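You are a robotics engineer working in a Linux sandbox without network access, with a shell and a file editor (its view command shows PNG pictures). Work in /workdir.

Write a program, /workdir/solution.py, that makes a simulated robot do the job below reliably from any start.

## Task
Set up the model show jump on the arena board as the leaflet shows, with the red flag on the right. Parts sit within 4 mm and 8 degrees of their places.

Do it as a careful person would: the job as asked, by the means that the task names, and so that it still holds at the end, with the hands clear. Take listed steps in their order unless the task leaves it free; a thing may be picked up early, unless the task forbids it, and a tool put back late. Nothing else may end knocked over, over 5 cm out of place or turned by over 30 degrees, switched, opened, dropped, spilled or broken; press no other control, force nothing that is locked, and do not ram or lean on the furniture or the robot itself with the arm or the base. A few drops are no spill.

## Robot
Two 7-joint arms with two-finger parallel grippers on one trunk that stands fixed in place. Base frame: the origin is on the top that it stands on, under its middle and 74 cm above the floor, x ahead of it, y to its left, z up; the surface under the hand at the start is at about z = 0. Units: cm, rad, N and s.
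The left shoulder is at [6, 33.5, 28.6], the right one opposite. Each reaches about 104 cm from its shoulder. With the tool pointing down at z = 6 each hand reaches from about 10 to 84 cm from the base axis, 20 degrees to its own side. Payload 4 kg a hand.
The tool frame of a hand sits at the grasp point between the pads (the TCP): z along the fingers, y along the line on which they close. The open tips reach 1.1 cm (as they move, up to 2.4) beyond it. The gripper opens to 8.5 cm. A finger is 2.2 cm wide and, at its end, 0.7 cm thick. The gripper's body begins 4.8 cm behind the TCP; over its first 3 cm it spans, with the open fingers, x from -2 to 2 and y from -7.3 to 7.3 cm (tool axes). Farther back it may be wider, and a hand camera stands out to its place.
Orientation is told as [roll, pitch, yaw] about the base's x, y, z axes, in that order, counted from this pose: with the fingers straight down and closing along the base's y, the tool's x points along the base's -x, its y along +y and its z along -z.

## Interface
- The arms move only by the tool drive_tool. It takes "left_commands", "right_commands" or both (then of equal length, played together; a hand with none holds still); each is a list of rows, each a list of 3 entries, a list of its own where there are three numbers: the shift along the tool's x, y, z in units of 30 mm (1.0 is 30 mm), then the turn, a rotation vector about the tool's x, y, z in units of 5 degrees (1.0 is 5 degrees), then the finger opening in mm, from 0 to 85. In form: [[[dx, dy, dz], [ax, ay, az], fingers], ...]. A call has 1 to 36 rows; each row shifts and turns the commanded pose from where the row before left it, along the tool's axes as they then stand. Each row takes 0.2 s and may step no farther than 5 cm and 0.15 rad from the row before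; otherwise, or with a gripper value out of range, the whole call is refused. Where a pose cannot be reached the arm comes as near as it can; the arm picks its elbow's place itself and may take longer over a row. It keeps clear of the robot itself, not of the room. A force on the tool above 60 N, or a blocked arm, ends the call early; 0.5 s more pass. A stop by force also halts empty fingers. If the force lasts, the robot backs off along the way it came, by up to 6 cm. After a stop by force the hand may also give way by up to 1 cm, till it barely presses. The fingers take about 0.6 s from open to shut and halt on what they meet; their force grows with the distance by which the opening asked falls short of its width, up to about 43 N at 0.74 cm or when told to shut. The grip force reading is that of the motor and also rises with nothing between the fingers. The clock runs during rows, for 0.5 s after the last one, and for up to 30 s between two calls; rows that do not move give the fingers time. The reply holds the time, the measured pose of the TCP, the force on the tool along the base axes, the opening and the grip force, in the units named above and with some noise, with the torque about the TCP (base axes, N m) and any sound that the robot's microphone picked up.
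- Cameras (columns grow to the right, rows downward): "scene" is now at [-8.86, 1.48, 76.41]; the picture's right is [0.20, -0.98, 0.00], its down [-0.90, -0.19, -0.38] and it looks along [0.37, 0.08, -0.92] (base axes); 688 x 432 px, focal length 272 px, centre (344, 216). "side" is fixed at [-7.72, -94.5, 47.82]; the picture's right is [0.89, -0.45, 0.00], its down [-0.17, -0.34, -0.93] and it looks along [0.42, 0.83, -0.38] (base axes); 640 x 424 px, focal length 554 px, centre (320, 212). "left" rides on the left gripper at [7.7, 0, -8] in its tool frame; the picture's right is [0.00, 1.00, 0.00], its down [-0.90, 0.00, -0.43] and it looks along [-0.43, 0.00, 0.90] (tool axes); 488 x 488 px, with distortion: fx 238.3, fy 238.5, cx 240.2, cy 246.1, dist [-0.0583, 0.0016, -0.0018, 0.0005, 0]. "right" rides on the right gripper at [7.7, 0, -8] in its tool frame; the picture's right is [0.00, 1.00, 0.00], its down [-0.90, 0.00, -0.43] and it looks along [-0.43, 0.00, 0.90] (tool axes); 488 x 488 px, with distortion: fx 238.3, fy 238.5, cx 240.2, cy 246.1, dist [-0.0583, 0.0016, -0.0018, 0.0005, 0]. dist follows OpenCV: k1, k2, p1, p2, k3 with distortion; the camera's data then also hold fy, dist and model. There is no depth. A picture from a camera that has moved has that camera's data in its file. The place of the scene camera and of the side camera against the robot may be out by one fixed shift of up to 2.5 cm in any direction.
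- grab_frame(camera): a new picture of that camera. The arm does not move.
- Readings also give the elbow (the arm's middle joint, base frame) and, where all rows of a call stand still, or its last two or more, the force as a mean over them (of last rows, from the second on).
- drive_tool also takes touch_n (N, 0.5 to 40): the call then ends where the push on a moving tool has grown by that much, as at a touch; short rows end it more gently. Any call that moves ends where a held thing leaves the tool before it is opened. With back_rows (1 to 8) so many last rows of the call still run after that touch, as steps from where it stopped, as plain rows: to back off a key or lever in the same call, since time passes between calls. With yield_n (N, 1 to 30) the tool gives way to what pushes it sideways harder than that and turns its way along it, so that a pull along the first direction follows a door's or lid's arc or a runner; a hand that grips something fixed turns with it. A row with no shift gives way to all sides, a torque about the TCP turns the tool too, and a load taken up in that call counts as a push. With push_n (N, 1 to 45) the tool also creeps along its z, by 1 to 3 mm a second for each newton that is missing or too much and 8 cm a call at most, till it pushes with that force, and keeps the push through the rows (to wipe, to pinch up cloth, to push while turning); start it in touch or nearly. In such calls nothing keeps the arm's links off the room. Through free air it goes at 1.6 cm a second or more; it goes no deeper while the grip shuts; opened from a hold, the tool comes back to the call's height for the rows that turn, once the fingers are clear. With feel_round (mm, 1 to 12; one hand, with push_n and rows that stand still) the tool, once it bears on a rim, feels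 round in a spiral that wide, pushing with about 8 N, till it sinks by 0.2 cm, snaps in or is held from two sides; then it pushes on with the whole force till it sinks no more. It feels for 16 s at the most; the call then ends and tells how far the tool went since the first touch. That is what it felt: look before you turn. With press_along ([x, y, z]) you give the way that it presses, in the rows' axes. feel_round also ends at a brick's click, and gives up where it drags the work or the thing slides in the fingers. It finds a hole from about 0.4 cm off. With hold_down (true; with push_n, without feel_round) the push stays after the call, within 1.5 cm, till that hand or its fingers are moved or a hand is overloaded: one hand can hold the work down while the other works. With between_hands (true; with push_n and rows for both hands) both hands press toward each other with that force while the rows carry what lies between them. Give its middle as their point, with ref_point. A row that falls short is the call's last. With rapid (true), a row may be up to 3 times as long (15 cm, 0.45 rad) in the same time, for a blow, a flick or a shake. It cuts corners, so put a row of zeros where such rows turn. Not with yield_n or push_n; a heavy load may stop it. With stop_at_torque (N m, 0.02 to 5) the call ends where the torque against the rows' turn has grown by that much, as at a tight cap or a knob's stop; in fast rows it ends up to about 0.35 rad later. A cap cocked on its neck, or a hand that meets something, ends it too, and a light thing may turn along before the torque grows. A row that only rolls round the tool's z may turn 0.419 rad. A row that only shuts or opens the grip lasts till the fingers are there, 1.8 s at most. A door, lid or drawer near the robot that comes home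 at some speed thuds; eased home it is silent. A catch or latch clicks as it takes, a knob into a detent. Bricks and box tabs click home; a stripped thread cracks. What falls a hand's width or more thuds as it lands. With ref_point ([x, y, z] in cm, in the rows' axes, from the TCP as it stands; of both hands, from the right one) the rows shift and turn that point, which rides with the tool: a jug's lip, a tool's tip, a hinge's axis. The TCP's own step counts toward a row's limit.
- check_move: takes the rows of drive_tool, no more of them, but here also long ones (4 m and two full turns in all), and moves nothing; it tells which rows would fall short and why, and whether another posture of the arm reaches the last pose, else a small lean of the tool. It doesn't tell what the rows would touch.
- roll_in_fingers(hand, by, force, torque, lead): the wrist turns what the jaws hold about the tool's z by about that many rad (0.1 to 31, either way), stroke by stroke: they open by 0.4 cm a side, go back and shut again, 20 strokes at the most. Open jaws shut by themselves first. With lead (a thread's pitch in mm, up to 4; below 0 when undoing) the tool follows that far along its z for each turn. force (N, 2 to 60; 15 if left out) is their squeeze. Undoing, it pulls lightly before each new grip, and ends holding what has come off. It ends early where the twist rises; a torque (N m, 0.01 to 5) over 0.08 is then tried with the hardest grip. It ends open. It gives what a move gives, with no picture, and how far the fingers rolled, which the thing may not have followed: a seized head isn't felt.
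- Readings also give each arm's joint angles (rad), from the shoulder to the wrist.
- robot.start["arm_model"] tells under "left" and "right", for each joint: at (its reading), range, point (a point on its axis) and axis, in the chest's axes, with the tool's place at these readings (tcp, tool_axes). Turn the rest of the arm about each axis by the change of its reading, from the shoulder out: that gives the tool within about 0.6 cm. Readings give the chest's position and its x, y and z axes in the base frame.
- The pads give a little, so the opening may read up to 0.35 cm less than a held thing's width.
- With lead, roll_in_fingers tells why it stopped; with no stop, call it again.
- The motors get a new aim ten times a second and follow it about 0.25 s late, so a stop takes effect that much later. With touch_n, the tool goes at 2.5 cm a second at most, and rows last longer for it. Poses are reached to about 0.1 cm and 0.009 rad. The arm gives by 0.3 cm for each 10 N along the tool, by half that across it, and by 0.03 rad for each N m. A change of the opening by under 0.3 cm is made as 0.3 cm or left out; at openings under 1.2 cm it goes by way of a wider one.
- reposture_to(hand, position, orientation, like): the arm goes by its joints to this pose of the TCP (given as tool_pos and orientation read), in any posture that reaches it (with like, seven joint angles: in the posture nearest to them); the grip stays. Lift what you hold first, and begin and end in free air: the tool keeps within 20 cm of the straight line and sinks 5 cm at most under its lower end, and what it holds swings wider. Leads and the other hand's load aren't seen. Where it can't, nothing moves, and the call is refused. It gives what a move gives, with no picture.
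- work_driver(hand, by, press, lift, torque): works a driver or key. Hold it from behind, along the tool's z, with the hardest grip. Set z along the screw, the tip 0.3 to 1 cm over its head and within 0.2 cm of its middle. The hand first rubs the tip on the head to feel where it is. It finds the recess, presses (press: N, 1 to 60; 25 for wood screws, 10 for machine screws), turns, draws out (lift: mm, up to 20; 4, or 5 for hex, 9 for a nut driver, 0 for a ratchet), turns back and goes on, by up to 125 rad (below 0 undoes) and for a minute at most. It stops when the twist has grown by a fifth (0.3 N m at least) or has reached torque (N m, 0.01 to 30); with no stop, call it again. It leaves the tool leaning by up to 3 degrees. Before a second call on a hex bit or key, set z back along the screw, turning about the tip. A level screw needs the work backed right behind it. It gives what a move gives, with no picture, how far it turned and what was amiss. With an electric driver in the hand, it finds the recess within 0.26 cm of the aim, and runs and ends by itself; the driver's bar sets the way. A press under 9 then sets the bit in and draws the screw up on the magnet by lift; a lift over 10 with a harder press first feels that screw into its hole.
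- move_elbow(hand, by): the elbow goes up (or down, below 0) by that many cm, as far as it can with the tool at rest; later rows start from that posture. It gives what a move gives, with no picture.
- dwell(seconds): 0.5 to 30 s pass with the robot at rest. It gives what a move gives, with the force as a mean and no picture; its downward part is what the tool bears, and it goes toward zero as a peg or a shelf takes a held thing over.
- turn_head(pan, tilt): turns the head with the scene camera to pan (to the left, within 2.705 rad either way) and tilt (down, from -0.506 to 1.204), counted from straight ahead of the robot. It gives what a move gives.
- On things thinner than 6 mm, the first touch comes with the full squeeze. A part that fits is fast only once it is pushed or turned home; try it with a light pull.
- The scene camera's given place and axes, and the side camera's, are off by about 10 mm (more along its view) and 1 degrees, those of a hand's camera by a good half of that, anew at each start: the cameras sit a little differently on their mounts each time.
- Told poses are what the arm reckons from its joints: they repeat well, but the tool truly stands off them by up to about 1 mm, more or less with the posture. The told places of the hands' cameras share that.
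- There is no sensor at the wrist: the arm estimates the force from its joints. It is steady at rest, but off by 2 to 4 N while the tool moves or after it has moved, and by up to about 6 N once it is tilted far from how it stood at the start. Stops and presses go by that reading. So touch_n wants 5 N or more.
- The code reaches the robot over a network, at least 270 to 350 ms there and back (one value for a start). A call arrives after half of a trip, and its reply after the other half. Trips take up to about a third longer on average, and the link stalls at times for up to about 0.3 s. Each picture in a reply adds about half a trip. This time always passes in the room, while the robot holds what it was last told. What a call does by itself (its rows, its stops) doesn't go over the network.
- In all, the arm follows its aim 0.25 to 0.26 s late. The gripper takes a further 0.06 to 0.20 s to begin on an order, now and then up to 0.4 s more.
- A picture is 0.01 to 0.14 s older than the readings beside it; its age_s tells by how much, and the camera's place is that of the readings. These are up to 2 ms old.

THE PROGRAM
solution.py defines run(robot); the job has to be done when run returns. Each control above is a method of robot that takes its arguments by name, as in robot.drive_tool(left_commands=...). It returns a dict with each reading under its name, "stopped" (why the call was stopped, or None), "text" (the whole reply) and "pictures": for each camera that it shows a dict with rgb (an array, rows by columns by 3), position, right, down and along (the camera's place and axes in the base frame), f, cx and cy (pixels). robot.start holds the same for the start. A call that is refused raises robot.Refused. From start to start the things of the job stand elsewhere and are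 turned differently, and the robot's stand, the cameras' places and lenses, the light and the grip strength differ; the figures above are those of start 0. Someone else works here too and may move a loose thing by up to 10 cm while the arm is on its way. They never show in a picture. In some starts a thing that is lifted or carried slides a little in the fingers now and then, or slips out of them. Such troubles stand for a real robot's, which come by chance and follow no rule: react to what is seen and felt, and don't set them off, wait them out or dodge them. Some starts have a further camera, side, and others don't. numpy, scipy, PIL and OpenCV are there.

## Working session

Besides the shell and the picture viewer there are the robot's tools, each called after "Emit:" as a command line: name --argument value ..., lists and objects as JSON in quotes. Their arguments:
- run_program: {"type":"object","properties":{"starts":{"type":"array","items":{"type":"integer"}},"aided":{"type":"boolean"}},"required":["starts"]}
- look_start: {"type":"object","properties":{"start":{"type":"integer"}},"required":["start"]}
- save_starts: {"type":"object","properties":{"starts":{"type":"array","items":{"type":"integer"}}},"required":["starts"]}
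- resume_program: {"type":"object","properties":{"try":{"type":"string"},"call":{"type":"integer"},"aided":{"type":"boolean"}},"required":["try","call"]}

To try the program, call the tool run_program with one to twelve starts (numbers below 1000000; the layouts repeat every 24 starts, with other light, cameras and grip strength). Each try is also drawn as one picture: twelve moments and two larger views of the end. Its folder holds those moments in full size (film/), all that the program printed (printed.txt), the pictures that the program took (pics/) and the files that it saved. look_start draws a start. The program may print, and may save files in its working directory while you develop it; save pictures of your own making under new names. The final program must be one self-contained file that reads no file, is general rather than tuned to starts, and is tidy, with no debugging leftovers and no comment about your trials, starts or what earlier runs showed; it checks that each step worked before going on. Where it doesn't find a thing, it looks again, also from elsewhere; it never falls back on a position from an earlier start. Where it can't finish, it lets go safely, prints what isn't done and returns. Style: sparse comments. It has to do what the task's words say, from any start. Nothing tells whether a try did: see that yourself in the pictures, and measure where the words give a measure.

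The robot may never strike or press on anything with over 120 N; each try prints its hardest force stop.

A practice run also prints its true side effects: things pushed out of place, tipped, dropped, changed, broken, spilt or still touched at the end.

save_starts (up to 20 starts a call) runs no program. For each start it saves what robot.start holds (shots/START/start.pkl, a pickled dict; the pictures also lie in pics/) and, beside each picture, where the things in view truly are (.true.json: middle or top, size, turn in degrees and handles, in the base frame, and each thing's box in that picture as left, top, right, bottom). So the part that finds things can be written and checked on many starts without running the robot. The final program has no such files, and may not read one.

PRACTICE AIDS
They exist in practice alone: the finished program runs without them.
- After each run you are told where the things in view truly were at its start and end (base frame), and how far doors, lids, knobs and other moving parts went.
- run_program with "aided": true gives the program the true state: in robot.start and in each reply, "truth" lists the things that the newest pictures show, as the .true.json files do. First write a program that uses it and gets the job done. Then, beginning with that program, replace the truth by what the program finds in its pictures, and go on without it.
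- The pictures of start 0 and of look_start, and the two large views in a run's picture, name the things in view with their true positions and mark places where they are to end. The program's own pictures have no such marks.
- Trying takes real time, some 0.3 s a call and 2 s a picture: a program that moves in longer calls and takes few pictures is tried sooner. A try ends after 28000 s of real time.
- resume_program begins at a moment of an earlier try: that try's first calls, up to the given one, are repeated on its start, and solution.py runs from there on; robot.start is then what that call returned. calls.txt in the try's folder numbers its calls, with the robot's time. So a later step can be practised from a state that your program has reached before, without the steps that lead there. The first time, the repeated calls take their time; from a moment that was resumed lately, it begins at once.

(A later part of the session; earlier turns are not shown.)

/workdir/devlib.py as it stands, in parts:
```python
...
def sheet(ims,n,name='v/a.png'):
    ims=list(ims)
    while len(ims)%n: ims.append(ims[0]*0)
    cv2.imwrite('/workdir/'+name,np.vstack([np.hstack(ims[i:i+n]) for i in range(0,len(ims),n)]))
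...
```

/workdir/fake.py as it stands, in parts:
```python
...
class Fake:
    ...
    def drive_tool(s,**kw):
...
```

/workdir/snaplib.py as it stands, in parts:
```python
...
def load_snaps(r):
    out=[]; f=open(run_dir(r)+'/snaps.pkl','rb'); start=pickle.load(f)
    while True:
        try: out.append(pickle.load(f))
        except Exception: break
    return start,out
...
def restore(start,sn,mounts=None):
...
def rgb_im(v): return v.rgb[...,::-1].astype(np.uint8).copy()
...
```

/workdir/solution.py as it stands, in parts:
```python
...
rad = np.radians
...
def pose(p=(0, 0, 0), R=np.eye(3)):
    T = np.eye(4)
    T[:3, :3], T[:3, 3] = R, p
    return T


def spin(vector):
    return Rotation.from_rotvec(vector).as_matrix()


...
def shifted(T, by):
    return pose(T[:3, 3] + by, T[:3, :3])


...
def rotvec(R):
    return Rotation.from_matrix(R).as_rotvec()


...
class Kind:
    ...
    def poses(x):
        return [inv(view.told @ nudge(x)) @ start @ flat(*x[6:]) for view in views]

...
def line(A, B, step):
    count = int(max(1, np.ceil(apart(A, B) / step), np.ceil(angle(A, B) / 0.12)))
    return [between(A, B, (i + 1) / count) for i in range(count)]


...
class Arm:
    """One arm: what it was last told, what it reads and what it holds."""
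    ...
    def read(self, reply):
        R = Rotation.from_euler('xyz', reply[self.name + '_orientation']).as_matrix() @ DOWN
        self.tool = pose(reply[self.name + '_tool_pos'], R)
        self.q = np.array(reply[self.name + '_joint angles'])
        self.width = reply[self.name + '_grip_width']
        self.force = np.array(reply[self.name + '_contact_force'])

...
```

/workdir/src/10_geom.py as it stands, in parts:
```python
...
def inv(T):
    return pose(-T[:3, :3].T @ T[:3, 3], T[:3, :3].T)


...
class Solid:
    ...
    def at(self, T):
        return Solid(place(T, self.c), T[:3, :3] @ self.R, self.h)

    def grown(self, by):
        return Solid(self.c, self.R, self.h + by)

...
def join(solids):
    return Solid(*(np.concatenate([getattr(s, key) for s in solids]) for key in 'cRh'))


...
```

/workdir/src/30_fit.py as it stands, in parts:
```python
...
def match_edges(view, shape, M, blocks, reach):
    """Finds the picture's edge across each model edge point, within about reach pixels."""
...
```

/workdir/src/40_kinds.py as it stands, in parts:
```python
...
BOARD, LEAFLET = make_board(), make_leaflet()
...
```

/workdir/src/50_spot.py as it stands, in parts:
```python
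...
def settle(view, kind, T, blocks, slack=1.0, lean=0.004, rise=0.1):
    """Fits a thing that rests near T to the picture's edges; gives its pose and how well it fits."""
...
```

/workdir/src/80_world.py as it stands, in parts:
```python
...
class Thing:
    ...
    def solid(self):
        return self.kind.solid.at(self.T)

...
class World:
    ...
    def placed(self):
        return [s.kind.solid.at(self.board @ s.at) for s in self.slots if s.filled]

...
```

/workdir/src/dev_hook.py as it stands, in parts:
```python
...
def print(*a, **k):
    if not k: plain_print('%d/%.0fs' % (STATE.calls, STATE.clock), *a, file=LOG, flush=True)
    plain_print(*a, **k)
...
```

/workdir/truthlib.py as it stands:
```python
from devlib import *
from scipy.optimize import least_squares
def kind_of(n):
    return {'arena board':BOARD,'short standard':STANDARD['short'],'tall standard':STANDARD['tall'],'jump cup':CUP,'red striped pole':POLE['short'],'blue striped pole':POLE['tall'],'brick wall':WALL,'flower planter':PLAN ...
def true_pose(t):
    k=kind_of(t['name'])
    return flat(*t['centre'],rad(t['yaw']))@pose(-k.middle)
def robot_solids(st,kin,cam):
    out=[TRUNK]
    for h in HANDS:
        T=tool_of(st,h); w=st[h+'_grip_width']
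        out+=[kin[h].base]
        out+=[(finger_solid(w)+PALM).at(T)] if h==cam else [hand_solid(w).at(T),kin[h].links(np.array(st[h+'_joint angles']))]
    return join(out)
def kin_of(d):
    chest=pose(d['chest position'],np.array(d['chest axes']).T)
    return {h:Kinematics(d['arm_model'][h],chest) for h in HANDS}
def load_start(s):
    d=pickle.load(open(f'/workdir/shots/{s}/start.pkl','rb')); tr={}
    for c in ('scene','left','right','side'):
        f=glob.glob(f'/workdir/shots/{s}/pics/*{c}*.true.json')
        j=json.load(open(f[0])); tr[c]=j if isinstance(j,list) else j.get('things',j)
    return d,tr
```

```bash
cd /workdir && export OMP_NUM_THREADS=1 && cat > h2.py <<'E'
from snaplib import *
ims=[]
for d,idx in (('runs/011_start16',[34,54,83]),('runs/011_start1',[53,111,115])):
    start,S=load_snaps(d)
    for i in idx:
        job,arm,v=restore(start,S[i]); w=job.world
        blocks = join([v.robot] + [solid.grown(0.15) for solid in w.placed()] + [t.solid for t in w.loose])
        T,score=settle(v,BOARD,w.board,blocks,0.3)
        m=match_edges(v,BOARD.shape,inv(v.T)@T,blocks.at(inv(v.T)),1.5)
        im=cv2.resize(rgb_im(v),None,fx=1.1,fy=1.1)
        for u,o,s in zip(m.uv,m.off,m.strength):
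            cv2.circle(im,(int(u[0]*1.1),int(u[1]*1.1)),1,(0,255,0) if abs(o)<.9 and s>7 else (0,0,255),-1)
        cv2.putText(im,'%d %.2f n%d'%(i,score,len(m.uv)),(4,14),0,.5,(255,0,0))
        ims.append(im)
sheet(ims,3)
E
python h2.py; awk -F/ '$1>=380 && $1<=432' runs/011_start1/log.txt | sed 's/q \[[^]]*\]//' | cut -c1-200 | head -60
```

```text
380/850s PIC 100 left fit_in>standing_off>sight_slot
380/850s see_load ('score 0.44', 'moved', array([ 0.36,  0.07, -0.58]), array([ 0.,  8., -0.])) (0.4s)
380/850s see_board [30.47 22.21  0.03] y-86.6 t0.0 (0.1s)
380/850s sight_slot [35.68 36.12 13.5 ] y93.3 t11.4 (0.5s)
380/850s standing_off above 0.63 beside 0.47 (0.5s)
381/869s     drive l <module>>fit_in 2 [35.7 36.5 14. ] y92.1 t3.7 err [-0.03  0.24  0.03] 1.17 w 2.19 F [-3.6, -0.9, 9.6]   left joints allow a turn about the tool's z of: [6.109, -3.142] | the left 
382/869s PIC 101 left fit_in>standing_off>sight_slot
382/869s see_load ('score 0.32', 'moved', array([0.15, 0.  , 0.06]), array([ 0. ,  9.8, -0. ])) (0.4s)
382/869s see_board [30.46 22.22  0.  ] y-86.6 t0.0 (0.1s)
382/869s Trying again: the cup wasn't seen at the slot.
383/877s     drive l look_from>travel 32 [33.3  27.53 23.56] y-103.1 t0.1 err [ 0.14 -0.02 -0.44] 0.76 w 8.53 F [-0.1, 2.3, 2.3]   
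384/879s     drive l look_from>travel 5 [37.14 27.69 23.97] y-73.5 t0.3 err [ 0.01  0.07 -0.03] 0.48 w 8.53 F [-2.3, 0.7, 0.5]   
385/883s     drive l look_from>travel 13 [27.61 32.91 24.02] y-163.7 t0.2 err [-0.01  0.04  0.02] 0.30 w 8.53 F [-1.3, -0.1, 2.3]   
386/888s     drive l look_from>travel 22 [42.53 33.27 24.05] y-13.5 t0.4 err [0.08 0.11 0.05] 0.51 w 8.53 F [-2.9, 1.2, 1.9]   
387/893s     drive l look_from>travel 18 [29.71 29.49 24.08] y-133.8 t0.3 err [0.03 0.03 0.08] 0.27 w 8.53 F [-0.2, 1.1, 1.9]   
388/900s     drive l look_from>travel 34 [32.82 42.47 24.04] y106.6 t0.2 err [-0.05  0.09  0.04] 0.50 w 8.53 F [-0.6, 0.7, 1.1]   
389/906s     drive l look_from>travel 22 [40.5  29.66 23.98] y-43.9 t0.4 err [-0.04 -0.02 -0.02] 0.41 w 8.53 F [-1.7, 2.3, -0.5]   
390/912s     drive l look_from>travel 26 [29.43 40.3  24.03] y136.4 t0.2 err [-0.03 -0.02  0.03] 0.30 w 8.53 F [-0.1, 0.0, 1.5]   
391/920s     drive l look_from>travel 36 [25.91 32.93 29.25] y-115.1 t0.4 err [ 0.05 -0.01  0.12] 0.36 w 8.53 F [0.8, 1.3, -0.6]   
392/922s     drive l look_from>travel 7 [27.79 27.32 30.02] y-133.6 t0.3 err [ 0.11 -0.06  0.02] 0.39 w 8.53 F [-1.3, 1.5, 1.4]   
393/925s     drive l look_from>travel 10 [38.02 24.88 29.97] y-73.5 t0.4 err [ 0.08  0.03 -0.03] 0.55 w 8.53 F [-1.4, 1.5, 1.9]   
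394/928s     repos l travel>reposture 0 [43.1  29.68 29.95] y-33.8 t1.6 err [0.04 0.06 0.01] 0.27 w 8.53 F [-1.9, 0.8, 0.1]   
395/933s     drive l look_from>travel 20 [32.06 45.17 29.99] y106.2 t0.3 err [-0.    0.02 -0.01] 0.31 w 8.53 F [1.0, 0.4, 1.0]   
396/940s     drive l look_from>travel 30 [32.45 24.74 30.01] y-103.8 t0.1 err [-0.02 -0.01  0.01] 0.13 w 8.53 F [-0.3, 3.6, 2.1]   
397/942s     drive l look_from>travel 9 [42.68 27.7  30.05] y-43.7 t0.2 err [0.06 0.02 0.05] 0.28 w 8.53 F [-2.0, 0.9, -0.3]   
398/945s     repos l travel>reposture 0 [40.46 30.44 26.24] y-83.9 t9.8 err [ 0.01 -0.01  0.  ] 0.34 w 8.53 F [0.1, 1.6, 0.7]   
399/952s     drive l look_from>travel 31 [27.31 42.27 29.96] y136.4 t0.1 err [-0.07 -0.05 -0.04] 0.28 w 8.53 F [-0.1, -0.9, 3.3]   
400/961s     drive l look_from>travel 36 [20.17 19.39 27.18] y-119.1 t19.3 err [ 0.02  0.02 -0.  ] 0.29 w 8.53 F [0.2, 1.9, 0.1]   
401/963s     drive l look_from>travel 4 [29.58 12.86 27.17] y-103.8 t19.8 err [ 0.04 -0.02  0.05] 0.35 w 8.53 F [-2.1, 1.6, 1.3]   
402/970s     drive l look_from>travel 34 [18.6  50.77 27.11] y136.3 t20.1 err [ 0.03 -0.02 -0.01] 0.24 w 8.53 F [-0.2, -0.2, 1.6]   
403/977s     drive l look_from>travel 31 [41.35 13.03 27.18] y-73.7 t19.8 err [ 0.02 -0.08  0.06] 0.28 w 8.53 F [-0.6, 3.5, 1.7]   
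404/981s     drive l look_from>travel 13 [34.07 35.87 21.84] y-43.6 t19.9 err [ 0.02 -0.05 -0.01] 0.29 w 8.53 F [-0.6, -0.1, 0.9]   
405/988s     drive l look_from>travel 31 [35.35 33.68 21.91] y106.2 t20.2 err [-0.02 -0.05  0.06] 0.22 w 8.53 F [-1.4, 2.3, 2.5]   
406/991s     drive l look_from>travel 9 [36.03 34.04 21.87] y136.2 t20.1 err [ 0.08 -0.04  0.02] 0.40 w 8.53 F [-1.1, 3.3, 1.6]   
407/999s     drive l look_from>travel 36 [34.67 36.28 24.23] y-73.9 t20.1 err [0.04 0.01 0.05] 0.11 w 8.53 F [-1.5, -1.4, 1.6]   
408/1002s     drive l look_from>travel 12 [33.64 35.29 21.9 ] y-13.9 t19.9 err [-0.07 -0.03  0.05] 0.25 w 8.53 F [-0.9, -0.5, 3.2]   
409/1005s     drive l look_from>travel 11 [51.43 19.21 27.11] y-43.9 t20.0 err [ 0.   -0.   -0.01] 0.16 w 8.53 F [-2.2, 2.8, 2.2]   
410/1011s     drive l look_from>travel 23 [28.6  56.89 27.12] y106.3 t20.0 err [-0.07  0.    0.  ] 0.29 w 8.53 F [0.9, 0.7, -0.8]   
411/1018s     drive l look_from>travel 32 [35.29 36.26 21.93] y-104.0 t20.2 err [-0.03 -0.03  0.08] 0.24 w 8.53 F [-2.0, 3.0, 1.3]   
412/1021s     drive l look_from>travel 9 [35.88 35.98 21.88] y-134.0 t20.2 err [-0.04  0.03  0.03] 0.35 w 8.53 F [-0.7, 0.2, 1.1]   
413/1029s     drive l look_from>travel 36 [16.77 54.64 32.12] y107.0 t19.8 err [-0.03  0.01  0.01] 0.34 w 8.53 F [-0.1, 0.8, 0.3]   
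414/1032s     repos l travel>reposture 0 [26.06 50.53 28.76] y131.5 t18.4 err [ 0.04 -0.03 -0.02] 0.34 w 8.53 F [-0.8, 2.6, 0.9]   
415/1040s     drive l look_from>travel 33 [28.05  6.86 33.09] y-104.0 t19.9 err [-0.02 -0.06 -0.03] 0.17 w 8.53 F [-2.1, 0.2, 1.9]   
416/1048s     drive l look_from>travel 34 [35.52 34.58 27.78] y136.4 t20.0 err [-0.    0.08 -0.07] 0.32 w 8.53 F [-1.3, 0.6, 1.1]   
417/1056s     drive l look_from>travel 36 [35.64 35.02 26.94] y-113.5 t20.3 err [ 0.02  0.03 -0.03] 0.28 w 8.53 F [0.2, 1.5, -0.3]   
418/1058s     drive l look_from>travel 5 [35.47 35.55 27.89] y-133.8 t20.0 err [-0.03  0.03  0.04] 0.11 w 8.53 F [-1.6, 0.8, 2.1]   
419/1060s     drive l look_from>travel 9 [34.71 35.67 27.84] y-73.6 t20.3 err [-0.09 -0.03 -0.01] 0.42 w 8.53 F [-0.5, -0.5, 0.9]   
420/1064s     repos l travel>reposture 0 [27.72 22.64 28.51] y-98.0 t11.2 err [ 0.03 -0.02 -0.  ] 0.26 w 8.53 F [0.6, 2.7, 2.2]   
421/1066s     drive l look_from>travel 9 [43.04  7.22 33.09] y-73.7 t20.2 err [-0.    0.   -0.03] 0.27 w 8.53 F [0.3, 0.6, 1.5]   
422/1074s     drive l look_from>travel 35 [35.67 34.81 27.83] y166.1 t20.1 err [-0.04 -0.02 -0.02] 0.13 w 8.53 F [-0.6, 1.3, 2.1]   
423/1081s     drive l look_from>travel 27 [34.24 35.15 27.87] y-14.2 t20.2 err [-0.05 -0.02  0.02] 0.35 w 8.53 F [-0.4, 0.7, 1.7]   
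424/1083s     drive l look_from>travel 8 [34.5  35.48 27.82] y-43.6 t19.9 err [ 0.02 -0.02 -0.03] 0.34 w 8.53 F [-3.1, 2.7, 1.3]   
425/1086s     repos l travel>reposture 0 [34.82 36.   28.14] y-79.9 t12.4 err [0.06 0.03 0.  ] 0.20 w 8.53 F [-1.5, 0.8, 0.0]   
426/1093s     drive l look_from>travel 29 [35.26 34.28 27.89] y106.0 t20.1 err [ 0.06 -0.02  0.04] 0.20 w 8.53 F [-1.5, 1.2, 0.6]   
427/1097s     drive l look_from>travel 13 [27.02 62.66 33.12] y106.1 t19.9 err [ 0.06 -0.12  0.  ] 0.18 w 8.53 F [-1.4, 0.4, 0.2]   
428/1101s     repos l travel>reposture 0 [29.93 55.81 35.44] y66.9 t15.4 err [-0.02  0.02 -0.01] 0.25 w 8.53 F [-1.2, 1.9, 1.5]   
429/1104s     drive l park>travel 12 [ 1.46 58.66 50.  ] y100.0 t0.2 err [-0.04  0.04  0.  ] 0.16 w 8.53 F [0.8, 1.5, 1.2]   
429/1104s Trying again: the cup slipped out of the fingers.
430/1108s     drive l look_from>travel 13 [ 7.11 62.04 23.96] y17.5 t0.1 err [-0.08 -0.08 -0.04] 0.14 w 8.53 F [-0.9, 1.7, 1.4]   
431/1108s PIC 102 left search>look_at>look_from
```

View /workdir/v/a.png

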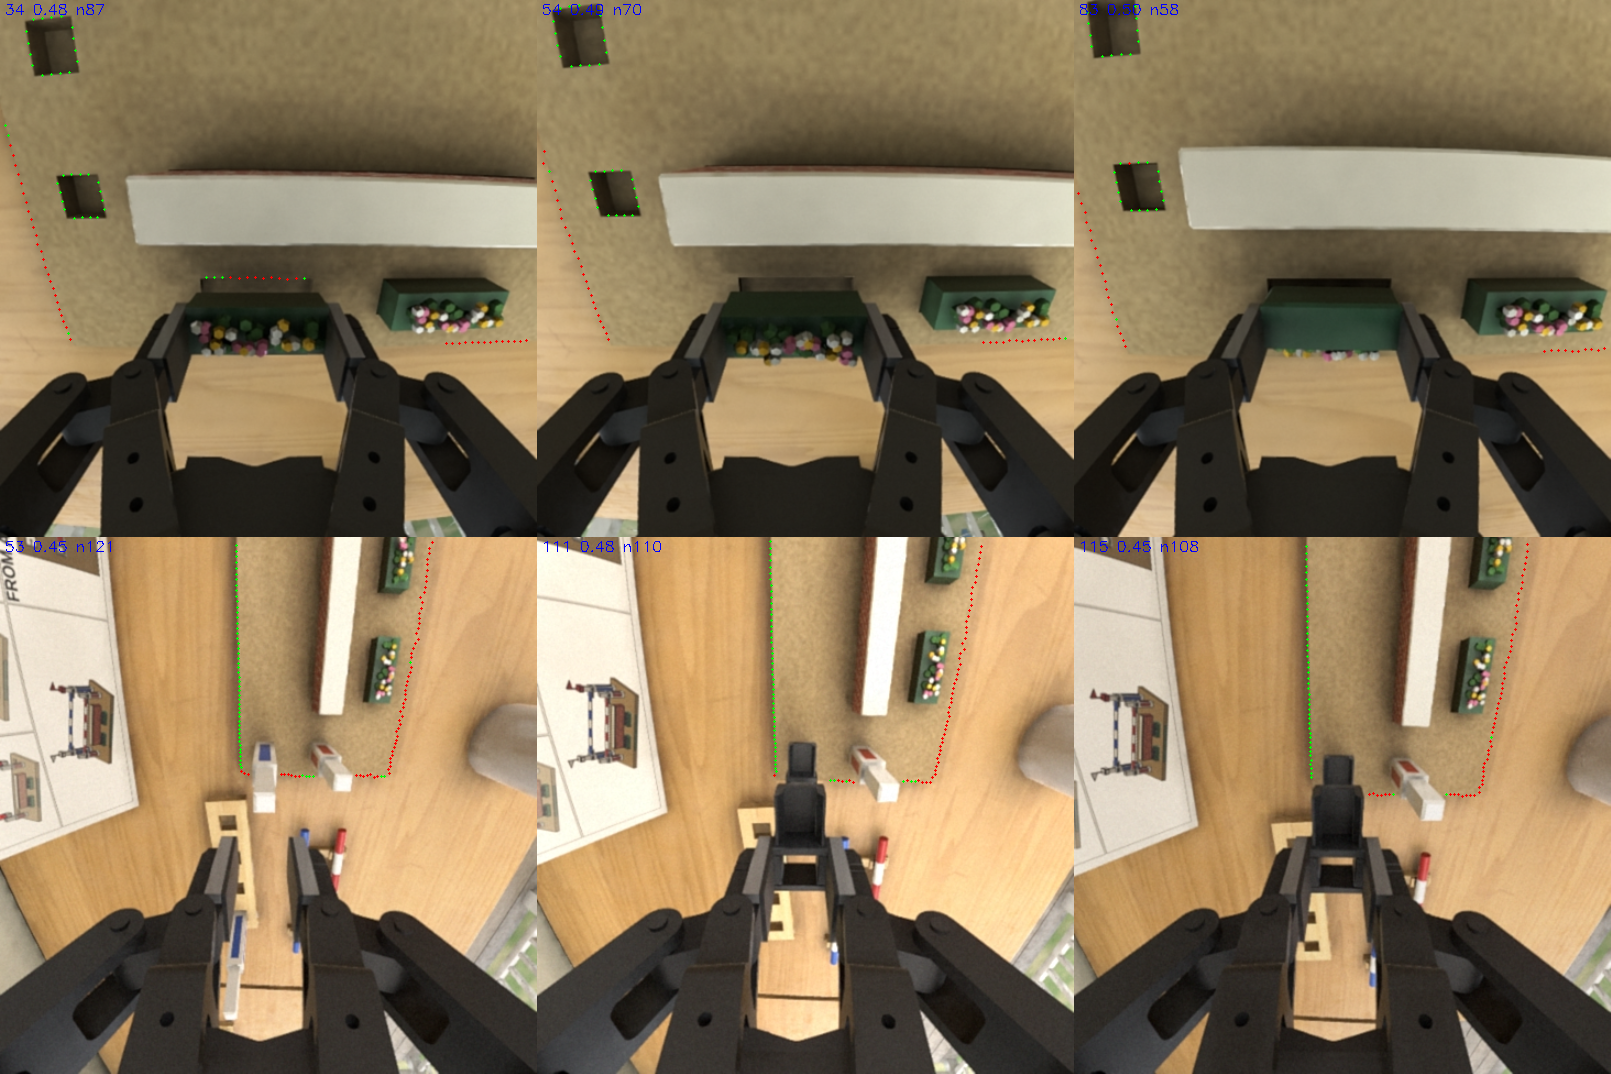

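```bash
cd /workdir && cat build.sh ed.py && cat > src/x_small.py <<'E'


def run(robot):
    arm = Arm(robot, 'left')
    rec = []
    def go(tag, poses, **kw):
        arm.aim0 = arm.aim
        steps = [inv(A) @ B for A, B in zip([arm.aim] + poses, poses)]
        rows = [[(S[:3, 3] / 3).tolist(), (rotvec(S[:3, :3]) / rad(5)).tolist(), 85.0] for S in steps]
        r = robot.drive_tool(left_commands=rows, **kw)
        arm.aim = poses[-1]
        arm.read(r)
        rec.append((tag, arm.aim, arm.tool, arm.q, r['clock']))
    home = pose(arm.tool[:3, 3] * [1, 1, 0] + [-5, 0, 27], arm.tool[:3, :3])
    go('home', line(arm.aim, home, 2))
    go('still', [arm.aim] * 3)
    for d in (X, -X):
        for _ in range(12):
            go('x', [shifted(arm.aim, 0.025 * d)])
    for s in (1, -1):
        for _ in range(10):
            go('yaw', [arm.aim @ pose(R=spin(Z * s * rad(0.12)))])
    rng = np.random.default_rng(1)
    for i in range(10):
        a = rng.uniform(0, 7)
        go('away', [shifted(home, [0.4 * np.cos(a), 0.4 * np.sin(a), 0]) @ pose(R=spin(rng.normal(0, 0.01, 3)))])
        go('back', [home])
        go('still', [home] * 2)
        for k in range(3):
            go('down', [shifted(arm.aim, -0.12 * (j + 1) * Z) for j in range(4)], touch_n=6)
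        go('up', [home])
    import pickle
    pickle.dump(rec, open('small.pkl', 'wb'))
E
cat src/[0-9]*.py src/x_small.py > solution.py
```

```text
#!/bin/sh
# build.sh [dev]
cd /workdir; cat src/[0-9]*.py > solution.py
[ "$1" = dev ] && cat src/dev_hook.py >> solution.py
[ -n "$2" ] && cat "$2" >> solution.py
python -m py_compile solution.py && wc -l solution.py

def sub(p,a,b,n=1):
    p='/workdir/src/'+[f for f in __import__('os').listdir('/workdir/src') if f.startswith(p)][0]
    s=open(p).read(); assert a in s,(p,a); open(p,'w').write(s.replace(a,b) if n==0 else s.replace(a,b,n))
def cut(p,a,b,new):
    p='/workdir/src/'+[f for f in __import__('os').listdir('/workdir/src') if f.startswith(p)][0]
    s=open(p).read(); i=s.index(a); j=s.index(b,i+1) if b else len(s); open(p,'w').write(s[:i]+new+s[j:])
```

Emit:
run_program --starts '[16]' --aided true

```text
start 16: the program ran to its end; ended at 142 s after 116 calls; force stops 0; side effects: none; picture: runs/012_start16/film.png
truly, at the start (base frame, cm): arena board middle [31.0, 2.0, 0.9], turned -90.0 degrees; short standard middle [46.5, 35.2, 6.6], turned -88.0 degrees; jump cup middle [20.1, -19.8, 0.8], turned -61.0 degrees; short standard middle [46.9, 24.0, 6.6], turned -88.0 degrees; jump cup middle [44.6, -5.9, 0.8], turned -56.0 degrees; red striped pole middle [24.7, 39.0, 1.8], turned -91.0 degrees; tall standard middle [46.2, 40.8, 8.6], turned -88.0 degrees; jump cup middle [41.3, -37.2, 0.8], turned 103.0 degrees; tall standard middle [46.7, 29.6, 8.6], turned -88.0 degrees; jump cup middle [31.5, -33.7, 0.8], turned -86.0 degrees; blue striped pole middle [29.7, 39.0, 1.8], turned -91.0 degrees; brick wall middle [24.5, -47.5, 2.5], turned 117.0 degrees; flower planter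 middle [16.9, -13.0, 1.6], turned -160.0 degrees; white flag middle [43.2, -12.1, 3.0], turned -80.0 degrees; flower planter middle [48.4, -18.9, 1.6], turned -99.0 degrees; red flag middle [58.2, -29.8, 3.0], turned 46.0 degrees
truly, at the end (base frame, cm): arena board middle [31.0, 2.0, 0.9], turned -90.0 degrees; short standard middle [46.5, 35.2, 6.6], turned -88.0 degrees; jump cup middle [20.1, -19.8, 0.8], turned -61.0 degrees; short standard middle [46.9, 24.0, 6.6], turned -88.0 degrees; jump cup middle [44.6, -5.9, 0.8], turned -56.0 degrees; red striped pole middle [24.7, 39.0, 1.8], turned -91.0 degrees; tall standard middle [46.2, 40.8, 8.6], turned -88.0 degrees; jump cup middle [41.3, -37.2, 0.8], turned 103.0 degrees; tall standard middle [46.7, 29.6, 8.6], turned -88.0 degrees; jump cup middle [31.5, -33.7, 0.8], turned -86.0 degrees; blue striped pole middle [29.7, 39.0, 1.8], turned -91.0 degrees; brick wall middle [24.5, -47.5, 2.5], turned 117.0 degrees; flower planter middle [16.9, -13.0, 1.6], turned -160.0 degrees; white flag middle [43.2, -12.1, 3.0], turned -80.0 degrees; flower planter middle [48.4, -18.9, 1.6], turned -99.0 degrees; red flag middle [58.2, -29.8, 3.0], turned 46.0 degrees
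```

```bash
cd /workdir && export OMP_NUM_THREADS=1 && cat > h3.py <<'E'
from devlib import *
rec=pickle.load(open('runs/012_start16/small.pkl','rb'))
T0=rec[0][1]; q0=rec[0][3]
for tag,aim,tool,q,c in rec[:88]:
    print('%-5s'%tag,'aim',(aim-T0)[:3,3].round(3),'%.2f'%np.degrees(rotvec(aim[:3,:3]@T0[:3,:3].T))[2],'err',(tool-aim)[:3,3].round(2),np.degrees(rotvec(tool[:3,:3]@aim[:3,:3].T)).round(2),'dq',np.rint(1000*(q-q0)).astype(int))
E
python h3.py
```

```text
home  aim [0. 0. 0.] 0.00 err [-0.02  0.03 -0.01] [ 0.   -0.11  0.  ] dq [0 0 0 0 0 0 0]
still aim [0. 0. 0.] 0.00 err [0.01 0.04 0.01] [0. 0. 0.] dq [-2  2  0  0  0  2  2]
x     aim [0.025 0.    0.   ] 0.00 err [-0.02  0.04  0.01] [0. 0. 0.] dq [-2  2  0  0  0  2  2]
x     aim [0.05 0.   0.  ] 0.00 err [-0.04  0.04  0.01] [0. 0. 0.] dq [-2  2  0  0  0  2  2]
x     aim [0.075 0.    0.   ] 0.00 err [-0.06  0.04  0.01] [0. 0. 0.] dq [-2  2  0  0  0  2  2]
x     aim [0.1 0.  0. ] 0.00 err [0.03 0.03 0.  ] [0. 0. 0.] dq [-2  4  2 -4  2  2  2]
x     aim [0.125 0.    0.   ] 0.00 err [0.01 0.03 0.01] [0. 0. 0.] dq [-2  4  2 -4  2  2  2]
x     aim [0.15 0.   0.  ] 0.00 err [-0.02  0.03  0.01] [0. 0. 0.] dq [-2  4  2 -4  2  2  2]
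x     aim [0.175 0.    0.   ] 0.00 err [-0.04  0.03  0.01] [0. 0. 0.] dq [-2  4  2 -4  2  2  2]
x     aim [0.2 0.  0. ] 0.00 err [-0.07  0.03  0.01] [0. 0. 0.] dq [-2  4  2 -4  2  2  2]
x     aim [0.225 0.    0.   ] 0.00 err [-0.    0.03  0.01] [0. 0. 0.] dq [-2  7  2 -5  4  2  2]
x     aim [0.25 0.   0.  ] 0.00 err [-0.03  0.03  0.02] [0. 0. 0.] dq [-2  5  2 -5  4  2  2]
x     aim [0.275 0.    0.   ] 0.00 err [-0.05  0.03  0.01] [0. 0. 0.] dq [-2  5  2 -5  4  2  2]
x     aim [0.3 0.  0. ] 0.00 err [-0.08  0.03  0.01] [0. 0. 0.] dq [-2  5  2 -5  4  2  2]
x     aim [0.275 0.    0.   ] 0.00 err [-0.05  0.03  0.01] [0. 0. 0.] dq [-2  5  2 -5  4  2  2]
x     aim [0.25 0.   0.  ] 0.00 err [-0.03  0.03  0.01] [0. 0. 0.] dq [-2  5  2 -5  4  2  2]
x     aim [0.225 0.    0.   ] 0.00 err [-0.    0.03  0.01] [0. 0. 0.] dq [-2  5  2 -5  4  2  2]
x     aim [0.2 0.  0. ] 0.00 err [0.02 0.03 0.01] [0. 0. 0.] dq [-2  5  2 -5  4  2  2]
x     aim [0.175 0.    0.   ] 0.00 err [0.05 0.03 0.01] [0. 0. 0.] dq [-2  5  2 -5  4  2  2]
x     aim [0.15 0.   0.  ] 0.00 err [-0.04  0.04  0.03] [0. 0. 0.] dq [-2  4  2 -4  2  2  2]
x     aim [0.125 0.    0.   ] 0.00 err [-0.01  0.04  0.02] [0. 0. 0.] dq [-2  4  2 -4  2  2  2]
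x     aim [0.1 0.  0. ] 0.00 err [0.01 0.04 0.02] [0. 0. 0.] dq [-2  4  2 -4  2  2  2]
x     aim [0.075 0.    0.   ] 0.00 err [0.04 0.04 0.02] [0. 0. 0.] dq [-2  4  2 -4  2  2  2]
x     aim [0.05 0.   0.  ] 0.00 err [0.06 0.04 0.02] [0. 0. 0.] dq [-2  4  2 -4  2  2  2]
x     aim [0.025 0.    0.   ] 0.00 err [-0.02  0.04  0.02] [0. 0. 0.] dq [-2  2  0  0  0  0  2]
x     aim [0. 0. 0.] 0.00 err [0.01 0.04 0.02] [0. 0. 0.] dq [-2  2  0  0  0  0  2]
yaw   aim [0. 0. 0.] -0.12 err [0.01 0.04 0.02] [0.   0.   0.12] dq [-2  2  0  0  0  0  2]
yaw   aim [0. 0. 0.] -0.24 err [0.01 0.04 0.02] [0.   0.   0.24] dq [-2  2  0  0  0  0  2]
yaw   aim [0. 0. 0.] -0.36 err [0.01 0.05 0.02] [ 0.    0.   -0.21] dq [-4  2  0  0  0  0 11]
yaw   aim [0. 0. 0.] -0.48 err [0.01 0.04 0.02] [ 0.    0.   -0.04] dq [-4  2  0  0  0  0 11]
yaw   aim [0. 0. 0.] -0.60 err [0.01 0.04 0.02] [0.   0.   0.08] dq [-4  2  0  0  0  0 11]
yaw   aim [0. 0. 0.] -0.72 err [0.01 0.04 0.02] [0.  0.  0.2] dq [-4  2  0  0  0  0 11]
yaw   aim [0. 0. 0.] -0.84 err [0.01 0.05 0.02] [ 0.    0.   -0.13] dq [-4  2 -2  0  0  0 18]
yaw   aim [0. 0. 0.] -0.96 err [0.01 0.05 0.01] [ 0.    0.   -0.01] dq [-4  2 -2  0  0  0 18]
yaw   aim [0. 0. 0.] -1.08 err [0.01 0.05 0.01] [0.   0.   0.11] dq [-4  2 -2  0  0  0 18]
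yaw   aim [0. 0. 0.] -1.20 err [0.01 0.05 0.01] [0.   0.   0.23] dq [-4  2 -2  0  0  0 18]
yaw   aim [0. 0. 0.] -1.08 err [0.01 0.05 0.01] [0.   0.   0.11] dq [-4  2 -2  0  0  0 18]
yaw   aim [0. 0. 0.] -0.96 err [0.01 0.05 0.01] [ 0.    0.   -0.01] dq [-4  2 -2  0  0  0 18]
yaw   aim [0. 0. 0.] -0.84 err [0.01 0.05 0.01] [ 0.    0.   -0.13] dq [-4  2 -2  0  0  0 18]
yaw   aim [0. 0. 0.] -0.72 err [0.01 0.05 0.01] [ 0.    0.   -0.25] dq [-4  2 -2  0  0  0 18]
yaw   aim [0. 0. 0.] -0.60 err [0.01 0.05 0.01] [0.   0.   0.08] dq [-2  2  0  0  0  0 11]
yaw   aim [0. 0. 0.] -0.48 err [0.01 0.05 0.01] [ 0.    0.   -0.04] dq [-4  2  0  0  0  0 11]
yaw   aim [0. 0. 0.] -0.36 err [0.01 0.05 0.01] [ 0.    0.   -0.16] dq [-4  2  0  0  0  0 11]
yaw   aim [0. 0. 0.] -0.24 err [0.01 0.05 0.01] [ 0.    0.   -0.28] dq [-4  2  0  0  0  0 11]
yaw   aim [0. 0. 0.] -0.12 err [0.01 0.05 0.01] [0.   0.   0.12] dq [-2  2  0  0  0  0  2]
yaw   aim [0. 0. 0.] -0.00 err [0.01 0.05 0.01] [0. 0. 0.] dq [-2  2  0  0  0  0  2]
away  aim [-0.362 -0.171  0.   ] 0.75 err [ 0.03 -0.02 -0.03] [-0.04 -0.31 -0.23] dq [ -4  -7   0   9 -12  -7  -3]
back  aim [0. 0. 0.] 0.00 err [0.   0.03 0.  ] [0. 0. 0.] dq [-2  2  0  0  0  0  0]
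still aim [0. 0. 0.] 0.00 err [0.01 0.02 0.  ] [0. 0. 0.] dq [0 2 0 0 0 0 0]
down  aim [ 0.    0.   -0.48] 0.00 err [ 0.02 -0.02 -0.02] [0. 0. 0.] dq [  1   9   2  10   6 -16  -5]
down  aim [ 0.    0.   -0.96] 0.00 err [-0.01 -0.01 -0.04] [0. 0. 0.] dq [  3  14   2  23   9 -32 -10]
down  aim [ 0.    0.   -1.44] 0.00 err [ 0.04 -0.01 -0.01] [0. 0. 0.] dq [  7  19   2  31  14 -46 -16]
up    aim [0. 0. 0.] 0.00 err [ 0.02  0.01 -0.03] [ 0.   -0.06  0.  ] dq [ 0  2  0  2  2 -2 -2]
away  aim [-0.23   0.327  0.   ] -0.33 err [ 0.05 -0.02 -0.01] [-0.15 -0.09 -0.07] dq [-18 -14   0  17 -12 -14  26]
back  aim [0. 0. 0.] 0.00 err [0.02 0.   0.  ] [-0.   -0.11 -0.11] dq [0 2 0 0 2 0 0]
still aim [0. 0. 0.] 0.00 err [0.02 0.01 0.  ] [ 0.   -0.11  0.  ] dq [-2  2  0  0  0  0  0]
down  aim [ 0.    0.   -0.48] 0.00 err [ 0.   -0.02 -0.01] [-0.   -0.11 -0.11] dq [  1   7   0  12   6 -18  -5]
down  aim [ 0.    0.   -0.96] 0.00 err [ 0.   -0.03  0.  ] [-0.   -0.11 -0.11] dq [  3  12   2  23   9 -32  -9]
down  aim [ 0.    0.   -1.44] 0.00 err [ 0.06 -0.06  0.04] [-0.   -0.11 -0.11] dq [  7  19   2  31  14 -46 -14]
up    aim [0. 0. 0.] 0.00 err [0.01 0.05 0.03] [ 0.   -0.23  0.  ] dq [-2  0  0  2  0 -2  2]
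away  aim [-0.304 -0.259  0.   ] -0.31 err [ 0.   -0.04 -0.04] [ 0.17 -0.13 -0.2 ] dq [ 5 -2 -5  5  0 -4 -3]
back  aim [0. 0. 0.] 0.00 err [ 0.03  0.   -0.02] [-0.06 -0.    0.11] dq [-2  4  0  0  0  0 -2]
still aim [0. 0. 0.] 0.00 err [ 0.02 -0.02 -0.01] [-0.06  0.    0.  ] dq [-2  4  0  0  0 -2 -2]
down  aim [ 0.    0.   -0.48] 0.00 err [-0.04 -0.05  0.  ] [0. 0. 0.] dq [  1   7   0  12   4 -16  -5]
down  aim [ 0.    0.   -0.96] 0.00 err [ 0.06 -0.01 -0.03] [0. 0. 0.] dq [  3  16   2  21   9 -32 -10]
down  aim [ 0.    0.   -1.44] 0.00 err [ 0.04 -0.05 -0.03] [-0.06  0.    0.  ] dq [  7  19   2  31  14 -47 -16]
up    aim [0. 0. 0.] 0.00 err [ 0.02 -0.01  0.03] [-0.06 -0.11  0.11] dq [-2  0  0  0  0 -2 -2]
away  aim [-0.269  0.296  0.   ] -0.34 err [-0.01  0.03 -0.04] [-0.21 -0.24 -0.17] dq [-12 -14  -2  19  -5 -14  18]
back  aim [0. 0. 0.] 0.00 err [ 0.03 -0.01  0.  ] [0. 0. 0.] dq [-2  4  0  0  2  0 -2]
still aim [0. 0. 0.] 0.00 err [ 0.03  0.   -0.01] [ 0.   -0.11  0.  ] dq [-2  2  0  0  0 -2  0]
down  aim [ 0.    0.   -0.48] 0.00 err [-0.03 -0.03  0.01] [0. 0. 0.] dq [  0   7   0  12   4 -16  -5]
down  aim [ 0.    0.   -0.96] 0.00 err [-0.04 -0.03 -0.01] [0. 0. 0.] dq [  3  12   0  23   9 -30 -10]
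down  aim [ 0.    0.   -1.44] 0.00 err [ 0.03  0.05 -0.01] [-0.11 -0.    0.11] dq [  3  19   2  33  13 -47 -12]
up    aim [0. 0. 0.] 0.00 err [0.01 0.05 0.07] [ 0.   -0.11  0.11] dq [-4 -2  0  0 -1  0  2]
away  aim [0.236 0.323 0.   ] 0.15 err [0.02 0.04 0.03] [-0.28 -0.18 -0.15] dq [-12  -3   2   5   0  -9  12]
back  aim [0. 0. 0.] 0.00 err [0.   0.02 0.01] [ 0.   -0.11  0.  ] dq [-2  2  0  0  0  0  0]
still aim [0. 0. 0.] 0.00 err [0.03 0.02 0.01] [ 0.   -0.11  0.  ] dq [-4  2  0  0  0  0  0]
down  aim [ 0.    0.   -0.48] 0.00 err [0.02 0.01 0.  ] [ 0.   -0.11  0.  ] dq [  0   7   0  12   6 -16  -5]
down  aim [ 0.    0.   -0.96] 0.00 err [0.   0.04 0.  ] [0. 0. 0.] dq [  1  12   0  23   9 -30  -9]
down  aim [ 0.    0.   -1.44] 0.00 err [ 0.06 -0.02 -0.01] [ 0.   -0.11  0.  ] dq [  5  19   2  31  14 -47 -16]
up    aim [0. 0. 0.] 0.00 err [ 0.01  0.02 -0.01] [ 0.   -0.11  0.  ] dq [-4  0 -2  2  0 -2  0]
away  aim [ 0.206 -0.343  0.   ] -0.58 err [ 0.02 -0.01 -0.07] [-0.16 -0.34  0.06] dq [  7  19  -3 -14   6   9  -3]
back  aim [0. 0. 0.] 0.00 err [ 0.09  0.02 -0.01] [ 0.   -0.11  0.  ] dq [-4  2  0  0  2 -2  0]
still aim [0. 0. 0.] 0.00 err [ 0.07  0.01 -0.03] [ 0.   -0.11  0.  ] dq [-2  4  0  0  2 -2  0]
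down  aim [ 0.    0.   -0.48] 0.00 err [ 0.    0.   -0.05] [0. 0. 0.] dq [  0   9   0  12   6 -16  -5]
down  aim [ 0.    0.   -0.96] 0.00 err [-0.03  0.03 -0.02] [0. 0. 0.] dq [  1  12   0  23   9 -32  -9]
down  aim [ 0.    0.   -1.44] 0.00 err [ 0.05 -0.01  0.  ] [ 0.   -0.11  0.  ] dq [  5  21   0  31  14 -47 -16]
up    aim [0. 0. 0.] 0.00 err [0.01 0.03 0.  ] [ 0.   -0.11  0.  ] dq [-4  0 -2  2  0 -2  0]
```

```bash
cd /workdir && cp -r src src_011 && cat src/10_geom.py src/20_arm.py
```

```text
"""Builds the model show jump on the arena board, in the leaflet's order. Units: cm, rad, N."""
import itertools
from types import SimpleNamespace

import cv2
import numpy as np
from scipy.optimize import least_squares
from scipy.spatial.transform import Rotation

X, Y, Z = np.eye(3)
DOWN = np.diag([-1.0, 1.0, -1.0])
HANDS = ('left', 'right')
rad = np.radians


class Trouble(Exception):
    """A step didn't work; the caller may look again and retry."""


class Unfound(Exception):
    """A part is nowhere to be seen."""


# ---------------------------------------------------------------- geometry

def pose(p=(0, 0, 0), R=np.eye(3)):
    T = np.eye(4)
    T[:3, :3], T[:3, 3] = R, p
    return T


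def spin(vector):
    return Rotation.from_rotvec(vector).as_matrix()


def flat(x, y, z=0.0, yaw=0.0):
    return pose((x, y, z), spin(Z * yaw))


def inv(T):
    return pose(-T[:3, :3].T @ T[:3, 3], T[:3, :3].T)


def shifted(T, by):
    return pose(T[:3, 3] + by, T[:3, :3])


def place(T, points):
    return np.asarray(points, float) @ T[:3, :3].T + T[:3, 3]


def rotvec(R):
    return Rotation.from_matrix(R).as_rotvec()


def angle(A, B):
    return np.linalg.norm(rotvec(A[:3, :3].T @ B[:3, :3]))


def apart(A, B):
    return np.linalg.norm(A[:3, 3] - B[:3, 3])


def heading(T):
    return np.arctan2(T[1, 0], T[0, 0])


def unit(v):
    return v / np.maximum(np.linalg.norm(v, axis=-1, keepdims=True), 1e-12)


def between(A, B, t):
    turn = rotvec(A[:3, :3].T @ B[:3, :3])
    return pose(A[:3, 3] + t * (B[:3, 3] - A[:3, 3]), A[:3, :3] @ spin(turn * t))


CORNERS = np.array(list(itertools.product((-1.0, 1.0), repeat=3)))


class Solid:
    """A union of boxes, each with a centre, axes and half sizes."""

    def __init__(self, c, R, h):
        self.c, self.R, self.h = c, R, h

    def __add__(self, other):
        return join([self, other])

    def at(self, T):
        return Solid(place(T, self.c), T[:3, :3] @ self.R, self.h)

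    def grown(self, by):
        return Solid(self.c, self.R, self.h + by)

    def first(self):
        return Solid(self.c[:1], self.R[:1], self.h[:1])

    def corners(self):
        return self.c[:, None] + np.einsum('kij,knj->kni', self.R, CORNERS * self.h[:, None])

    def local(self, points):
        return np.einsum('nki,kij->nkj', points[:, None] - self.c, self.R)

    def holds(self, points):
        return (np.abs(self.local(points)) <= self.h).all(2).any(1)

    def distance(self, points):
        return np.linalg.norm(np.maximum(np.abs(self.local(points)) - self.h, 0), axis=2).min(1)

    def crossings(self, eye, points):
        """For the line from the eye to each point: the shares of it at which it enters each slab and leaves each box."""
        start = self.local(eye[None])
        way = self.local(points) - start
        way[np.abs(way) < 1e-9] = 1e-9
        a, b = (-self.h - start) / way, (self.h - start) / way
        return np.minimum(a, b), np.maximum(a, b).min(2)

    def hides(self, eye, points, slack=0.04):
        """Whether the sight line from the eye to each point passes through a box."""
        enter, leave = self.crossings(eye, points)
        depth = np.minimum(leave, 1) - np.maximum(enter.max(2), 0)
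        return (depth * np.linalg.norm(points - eye, axis=1)[:, None] > slack).any(1)

    def cast(self, eye, ways):
        """For rays from the eye: whether each hits, where, and the normal there."""
        enter, leave = self.crossings(eye, eye + ways)
        depth = np.where(enter.max(2) < leave, enter.max(2), 1e6)
        rays, first = np.arange(len(ways)), depth.argmin(1)
        depth = depth[rays, first]
        return depth < 1e6, eye + depth[:, None] * ways, self.R[first, :, enter[rays, first].argmax(1)]

    def gap(self, other, far=6.0):
        """A lower bound on the distance to another solid; below 0 where they overlap."""
        d = other.c - self.c[:, None]
        reach = np.linalg.norm(self.h, axis=1)[:, None] + np.linalg.norm(other.h, axis=1)
        i, j = np.nonzero(np.linalg.norm(d, axis=2) < reach + far)
        if not len(i):
            return far
        A, B = self.R[i].transpose(0, 2, 1), other.R[j].transpose(0, 2, 1)
        axes = np.concatenate([A, B, np.cross(A[:, :, None], B[:, None]).reshape(-1, 9, 3)], 1)
        axes = unit(axes)
        gaps = (np.abs(axes @ d[i, j][..., None]) - np.abs(axes @ self.R[i]) @ self.h[i][..., None]
                - np.abs(axes @ other.R[j]) @ other.h[j][..., None])[..., 0]
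        gaps[np.linalg.norm(axes, axis=2) < 0.5] = -np.inf
        return min(far, gaps.max(1).min())


def join(solids):
    return Solid(*(np.concatenate([getattr(s, key) for s in solids]) for key in 'cRh'))


def box(x, y, z):
    """A box from its spans; a single number is a width about 0."""
    spans = np.array([(-s / 2, s / 2) if np.isscalar(s) else sorted(s) for s in (x, y, z)], float)
    return Solid(spans.mean(1)[None], np.eye(3)[None], np.ptp(spans, axis=1)[None] / 2)


def beam(a, b, width, depth=None, side=X):
    a, b = np.asarray(a, float), np.asarray(b, float)
    z = unit(b - a)
    y = np.cross(z, side)
    y = unit(y if np.linalg.norm(y) > 1e-3 else np.cross(z, Y))
    return box(width, depth or width, np.linalg.norm(b - a)).at(
        pose((a + b) / 2, np.column_stack([np.cross(y, z), y, z])))


def drum(radius, z, x=0.0, y=0.0):
    return join([box(2 * radius, 0.83 * radius, z).at(flat(x, y, 0, k * np.pi / 4)) for k in range(4)])


def rod(a, b, radius):
    along = beam(a, b, 1)
    return drum(radius, 2 * along.h[0, 2] + 1.6 * radius).at(pose(along.c[0], along.R[0]))


# ---------------------------------------------------------------- the robot's shape and reach

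def tip_reach(opening):
    """How far the finger tips stand beyond the TCP at an opening."""
    return np.sqrt(5.715 ** 2 - (opening / 2 - 0.59) ** 2) - 3.30


def finger_solid(opening):
    tip, inner, boxes = tip_reach(opening), opening / 2, []
    for s in (1, -1):
        boxes += [box(2.2, (s * inner, s * (inner + 0.7)), (tip - 3.75, tip)),
                  box(2.0, (s * (inner + 0.6), s * (inner + 1.35)), (tip - 4.2, tip - 0.4)),
                  box(2.9, (s * (inner + 0.05), s * (inner + 3.0)), (tip - 5.6, tip - 3.9)),
                  beam((0, s * (inner + 2.5), tip - 4.5),
                       (0, s * (5.5 + 0.13 * opening), -6.8 - 0.2 * opening), 3.2, 1.6),
                  beam((0, s * (inner + 0.7), tip - 5.2), (0, s * 1.3, -8.6), 3.9, 1.3)]
    return join(boxes)


PALM = box(4.0, 5.0, (-6.5, -4.8)) + box(4.2, 11.0, (-9.6, -6.3))
HAND_BODY = join([PALM, drum(3.8, (-22.0, -8.8)), box((-5.7, -3.0), 3.4, (-11.9, -8.1)),
                  box((3.5, 6.8), 1.8, (-12.7, -10.0)), box((6.3, 10.0), 3.0, (-11.7, -7.9)),
                  box((3.0, 8.3), 9.6, (-16.8, -14.3))])
TRUNK = join([drum(5.1, (0, 5.5)), drum(3.8, (5.5, 9.5)), box((-7, 7.6), 5.2, (9.0, 11.7)),
              drum(3.8, (9.0, 13.0), x=-8.0), beam((0, 0, 11), (-16.2, 0, 78), 3.4, 4.4)])
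LINK_RADII = np.array([5.2, 5.0, 4.1])


def hand_solid(opening):
    return finger_solid(opening) + HAND_BODY


def turns(axis, angles):
    return Rotation.from_rotvec(np.outer(angles, axis)).as_matrix()


class Kinematics:
    """One arm's joints, from the model that the robot gives."""

    def __init__(self, model, chest):
        self.at, self.range = np.array(model['at']), np.array(model['range'])
        self.points = place(chest, model['point'])
        self.axes = unit(np.array(model['axis']) @ chest[:3, :3].T)
        axes = Rotation.from_matrix(np.array(model['tool_axes']).T).as_matrix()
        self.tool = chest @ pose(model['tcp'], axes)
        tool, points, axes = (a[0] for a in self.chain(np.zeros((1, 7))))
        self.signs = np.sign(axes[np.arange(7), [2, 1, 2, 1, 2, 1, 2]])
        self.shoulder = np.append(points[0, :2], points[1, 2])
        self.lengths = np.diff(np.append(points[[1, 3, 5], 2], tool[2, 3]))
        self.upright = tool[:3, :3]
        self.base = drum(4.9, (0, 34.0), *self.shoulder[:2])

    def chain(self, q):
        """Tool poses, joint points and joint axes for rows of joint angles."""
        R, p = np.tile(np.eye(3), (len(q), 1, 1)), np.zeros((len(q), 3))
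        points, axes = [], []
        for i in range(7):
            points.append(R @ self.points[i] + p)
            axes.append(R @ self.axes[i])
            R = R @ turns(self.axes[i], q[:, i] - self.at[i])
            p = points[i] - R @ self.points[i]
        T = np.tile(np.eye(4), (len(q), 1, 1))
        T[:, :3, :3], T[:, :3, 3] = R @ self.tool[:3, :3], R @ self.tool[:3, 3] + p
        return T, np.stack(points, 1), np.stack(axes, 1)

    def solve(self, T, swing):
        """Elbow-up joint angles for tool poses, the third joint at swing; and the room to the limits."""
        T = np.reshape(T, (-1, 4, 4))
        swing = np.broadcast_to(swing, len(T)) * self.signs[2]
        upper, fore, hand = self.lengths
        w = T[:, :3, 3] - hand * T[:, :3, 2] - self.shoulder
        bend = np.arccos(np.clip(((w * w).sum(1) - upper ** 2 - fore ** 2) / (2 * upper * fore), -0.95, 0.999))
        vx, vy = fore * np.sin(bend) * np.cos(swing), fore * np.sin(bend) * np.sin(swing)
        out = np.sqrt(np.maximum(w[:, 0] ** 2 + w[:, 1] ** 2 - vy ** 2, 1.0))
        pitch = np.arctan2(out, w[:, 2]) - np.arctan2(vx, upper + fore * np.cos(bend))
        yaw = np.arctan2(w[:, 1], w[:, 0]) - np.arctan2(vy, out)
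        R = turns(Z, yaw) @ turns(Y, pitch) @ turns(Z, swing) @ turns(Y, bend)
        W = R.transpose(0, 2, 1) @ T[:, :3, :3] @ self.upright.T
        q = self.signs * np.column_stack([yaw, pitch, swing, bend, np.arctan2(W[:, 1, 2], W[:, 0, 2]),
                                          np.arccos(np.clip(W[:, 2, 2], -1, 1)),
                                          np.arctan2(W[:, 2, 1], -W[:, 2, 0])])
        for _ in range(6):
            q, miss = self.approach(q, T, [0, 1, 3, 4, 5, 6])
        q = (q + np.pi) % (2 * np.pi) - np.pi
        return q, np.where(miss < 0.1, self.room(q), -1.0)

    def approach(self, q, T, free):
        """One step of the free joints toward the poses, by the least motion; and the miss before it."""
        now, points, axes = self.chain(q)
        miss = np.hstack([T[:, :3, 3] - now[:, :3, 3], 30 * rotvec(T[:, :3, :3] @ now[:, :3, :3].transpose(0, 2, 1))])
        J = np.concatenate([np.cross(axes, now[:, None, :3, 3] - points), 30 * axes], 2)[:, free]
        step = np.zeros_like(q)
        step[:, free] = np.linalg.solve(J @ J.transpose(0, 2, 1) + 0.1 * np.eye(len(free)), J @ miss[..., None])[..., 0]
        return q + np.clip(step, -0.3, 0.3), np.linalg.norm(miss, axis=1)

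    def follow(self, q, poses):
        """The joint angles with which the arm tracks a row of poses."""
        rows = [q[None]]
        for T in poses:
            q = rows[-1]
            for _ in range(3):
                q, _ = self.approach(q, T[None], list(range(7)))
            rows.append(q)
        return np.vstack(rows)[1:]

    def room(self, q):
        room = np.minimum(q - self.range[:, 0], self.range[:, 1] - q)
        room[:, 3] = np.minimum(2.5 * (self.range[3, 1] - q[:, 3]), q[:, 3] - 0.25)
        return room.min(1)

    def bones(self, q):
        """For rows of joint angles: the shoulder, the elbow, the wrist and the hand's flange."""
        tool, points, _ = self.chain(q)
        return np.concatenate([points[:, [1, 3, 5]], (tool[:, :3, 3] - 21 * tool[:, :3, 2])[:, None]], 1)

    def links(self, q):
        ends = self.bones(q[None])[0]
        return join([rod(a, b, radius) for a, b, radius in zip(ends, ends[1:], LINK_RADII)])
```

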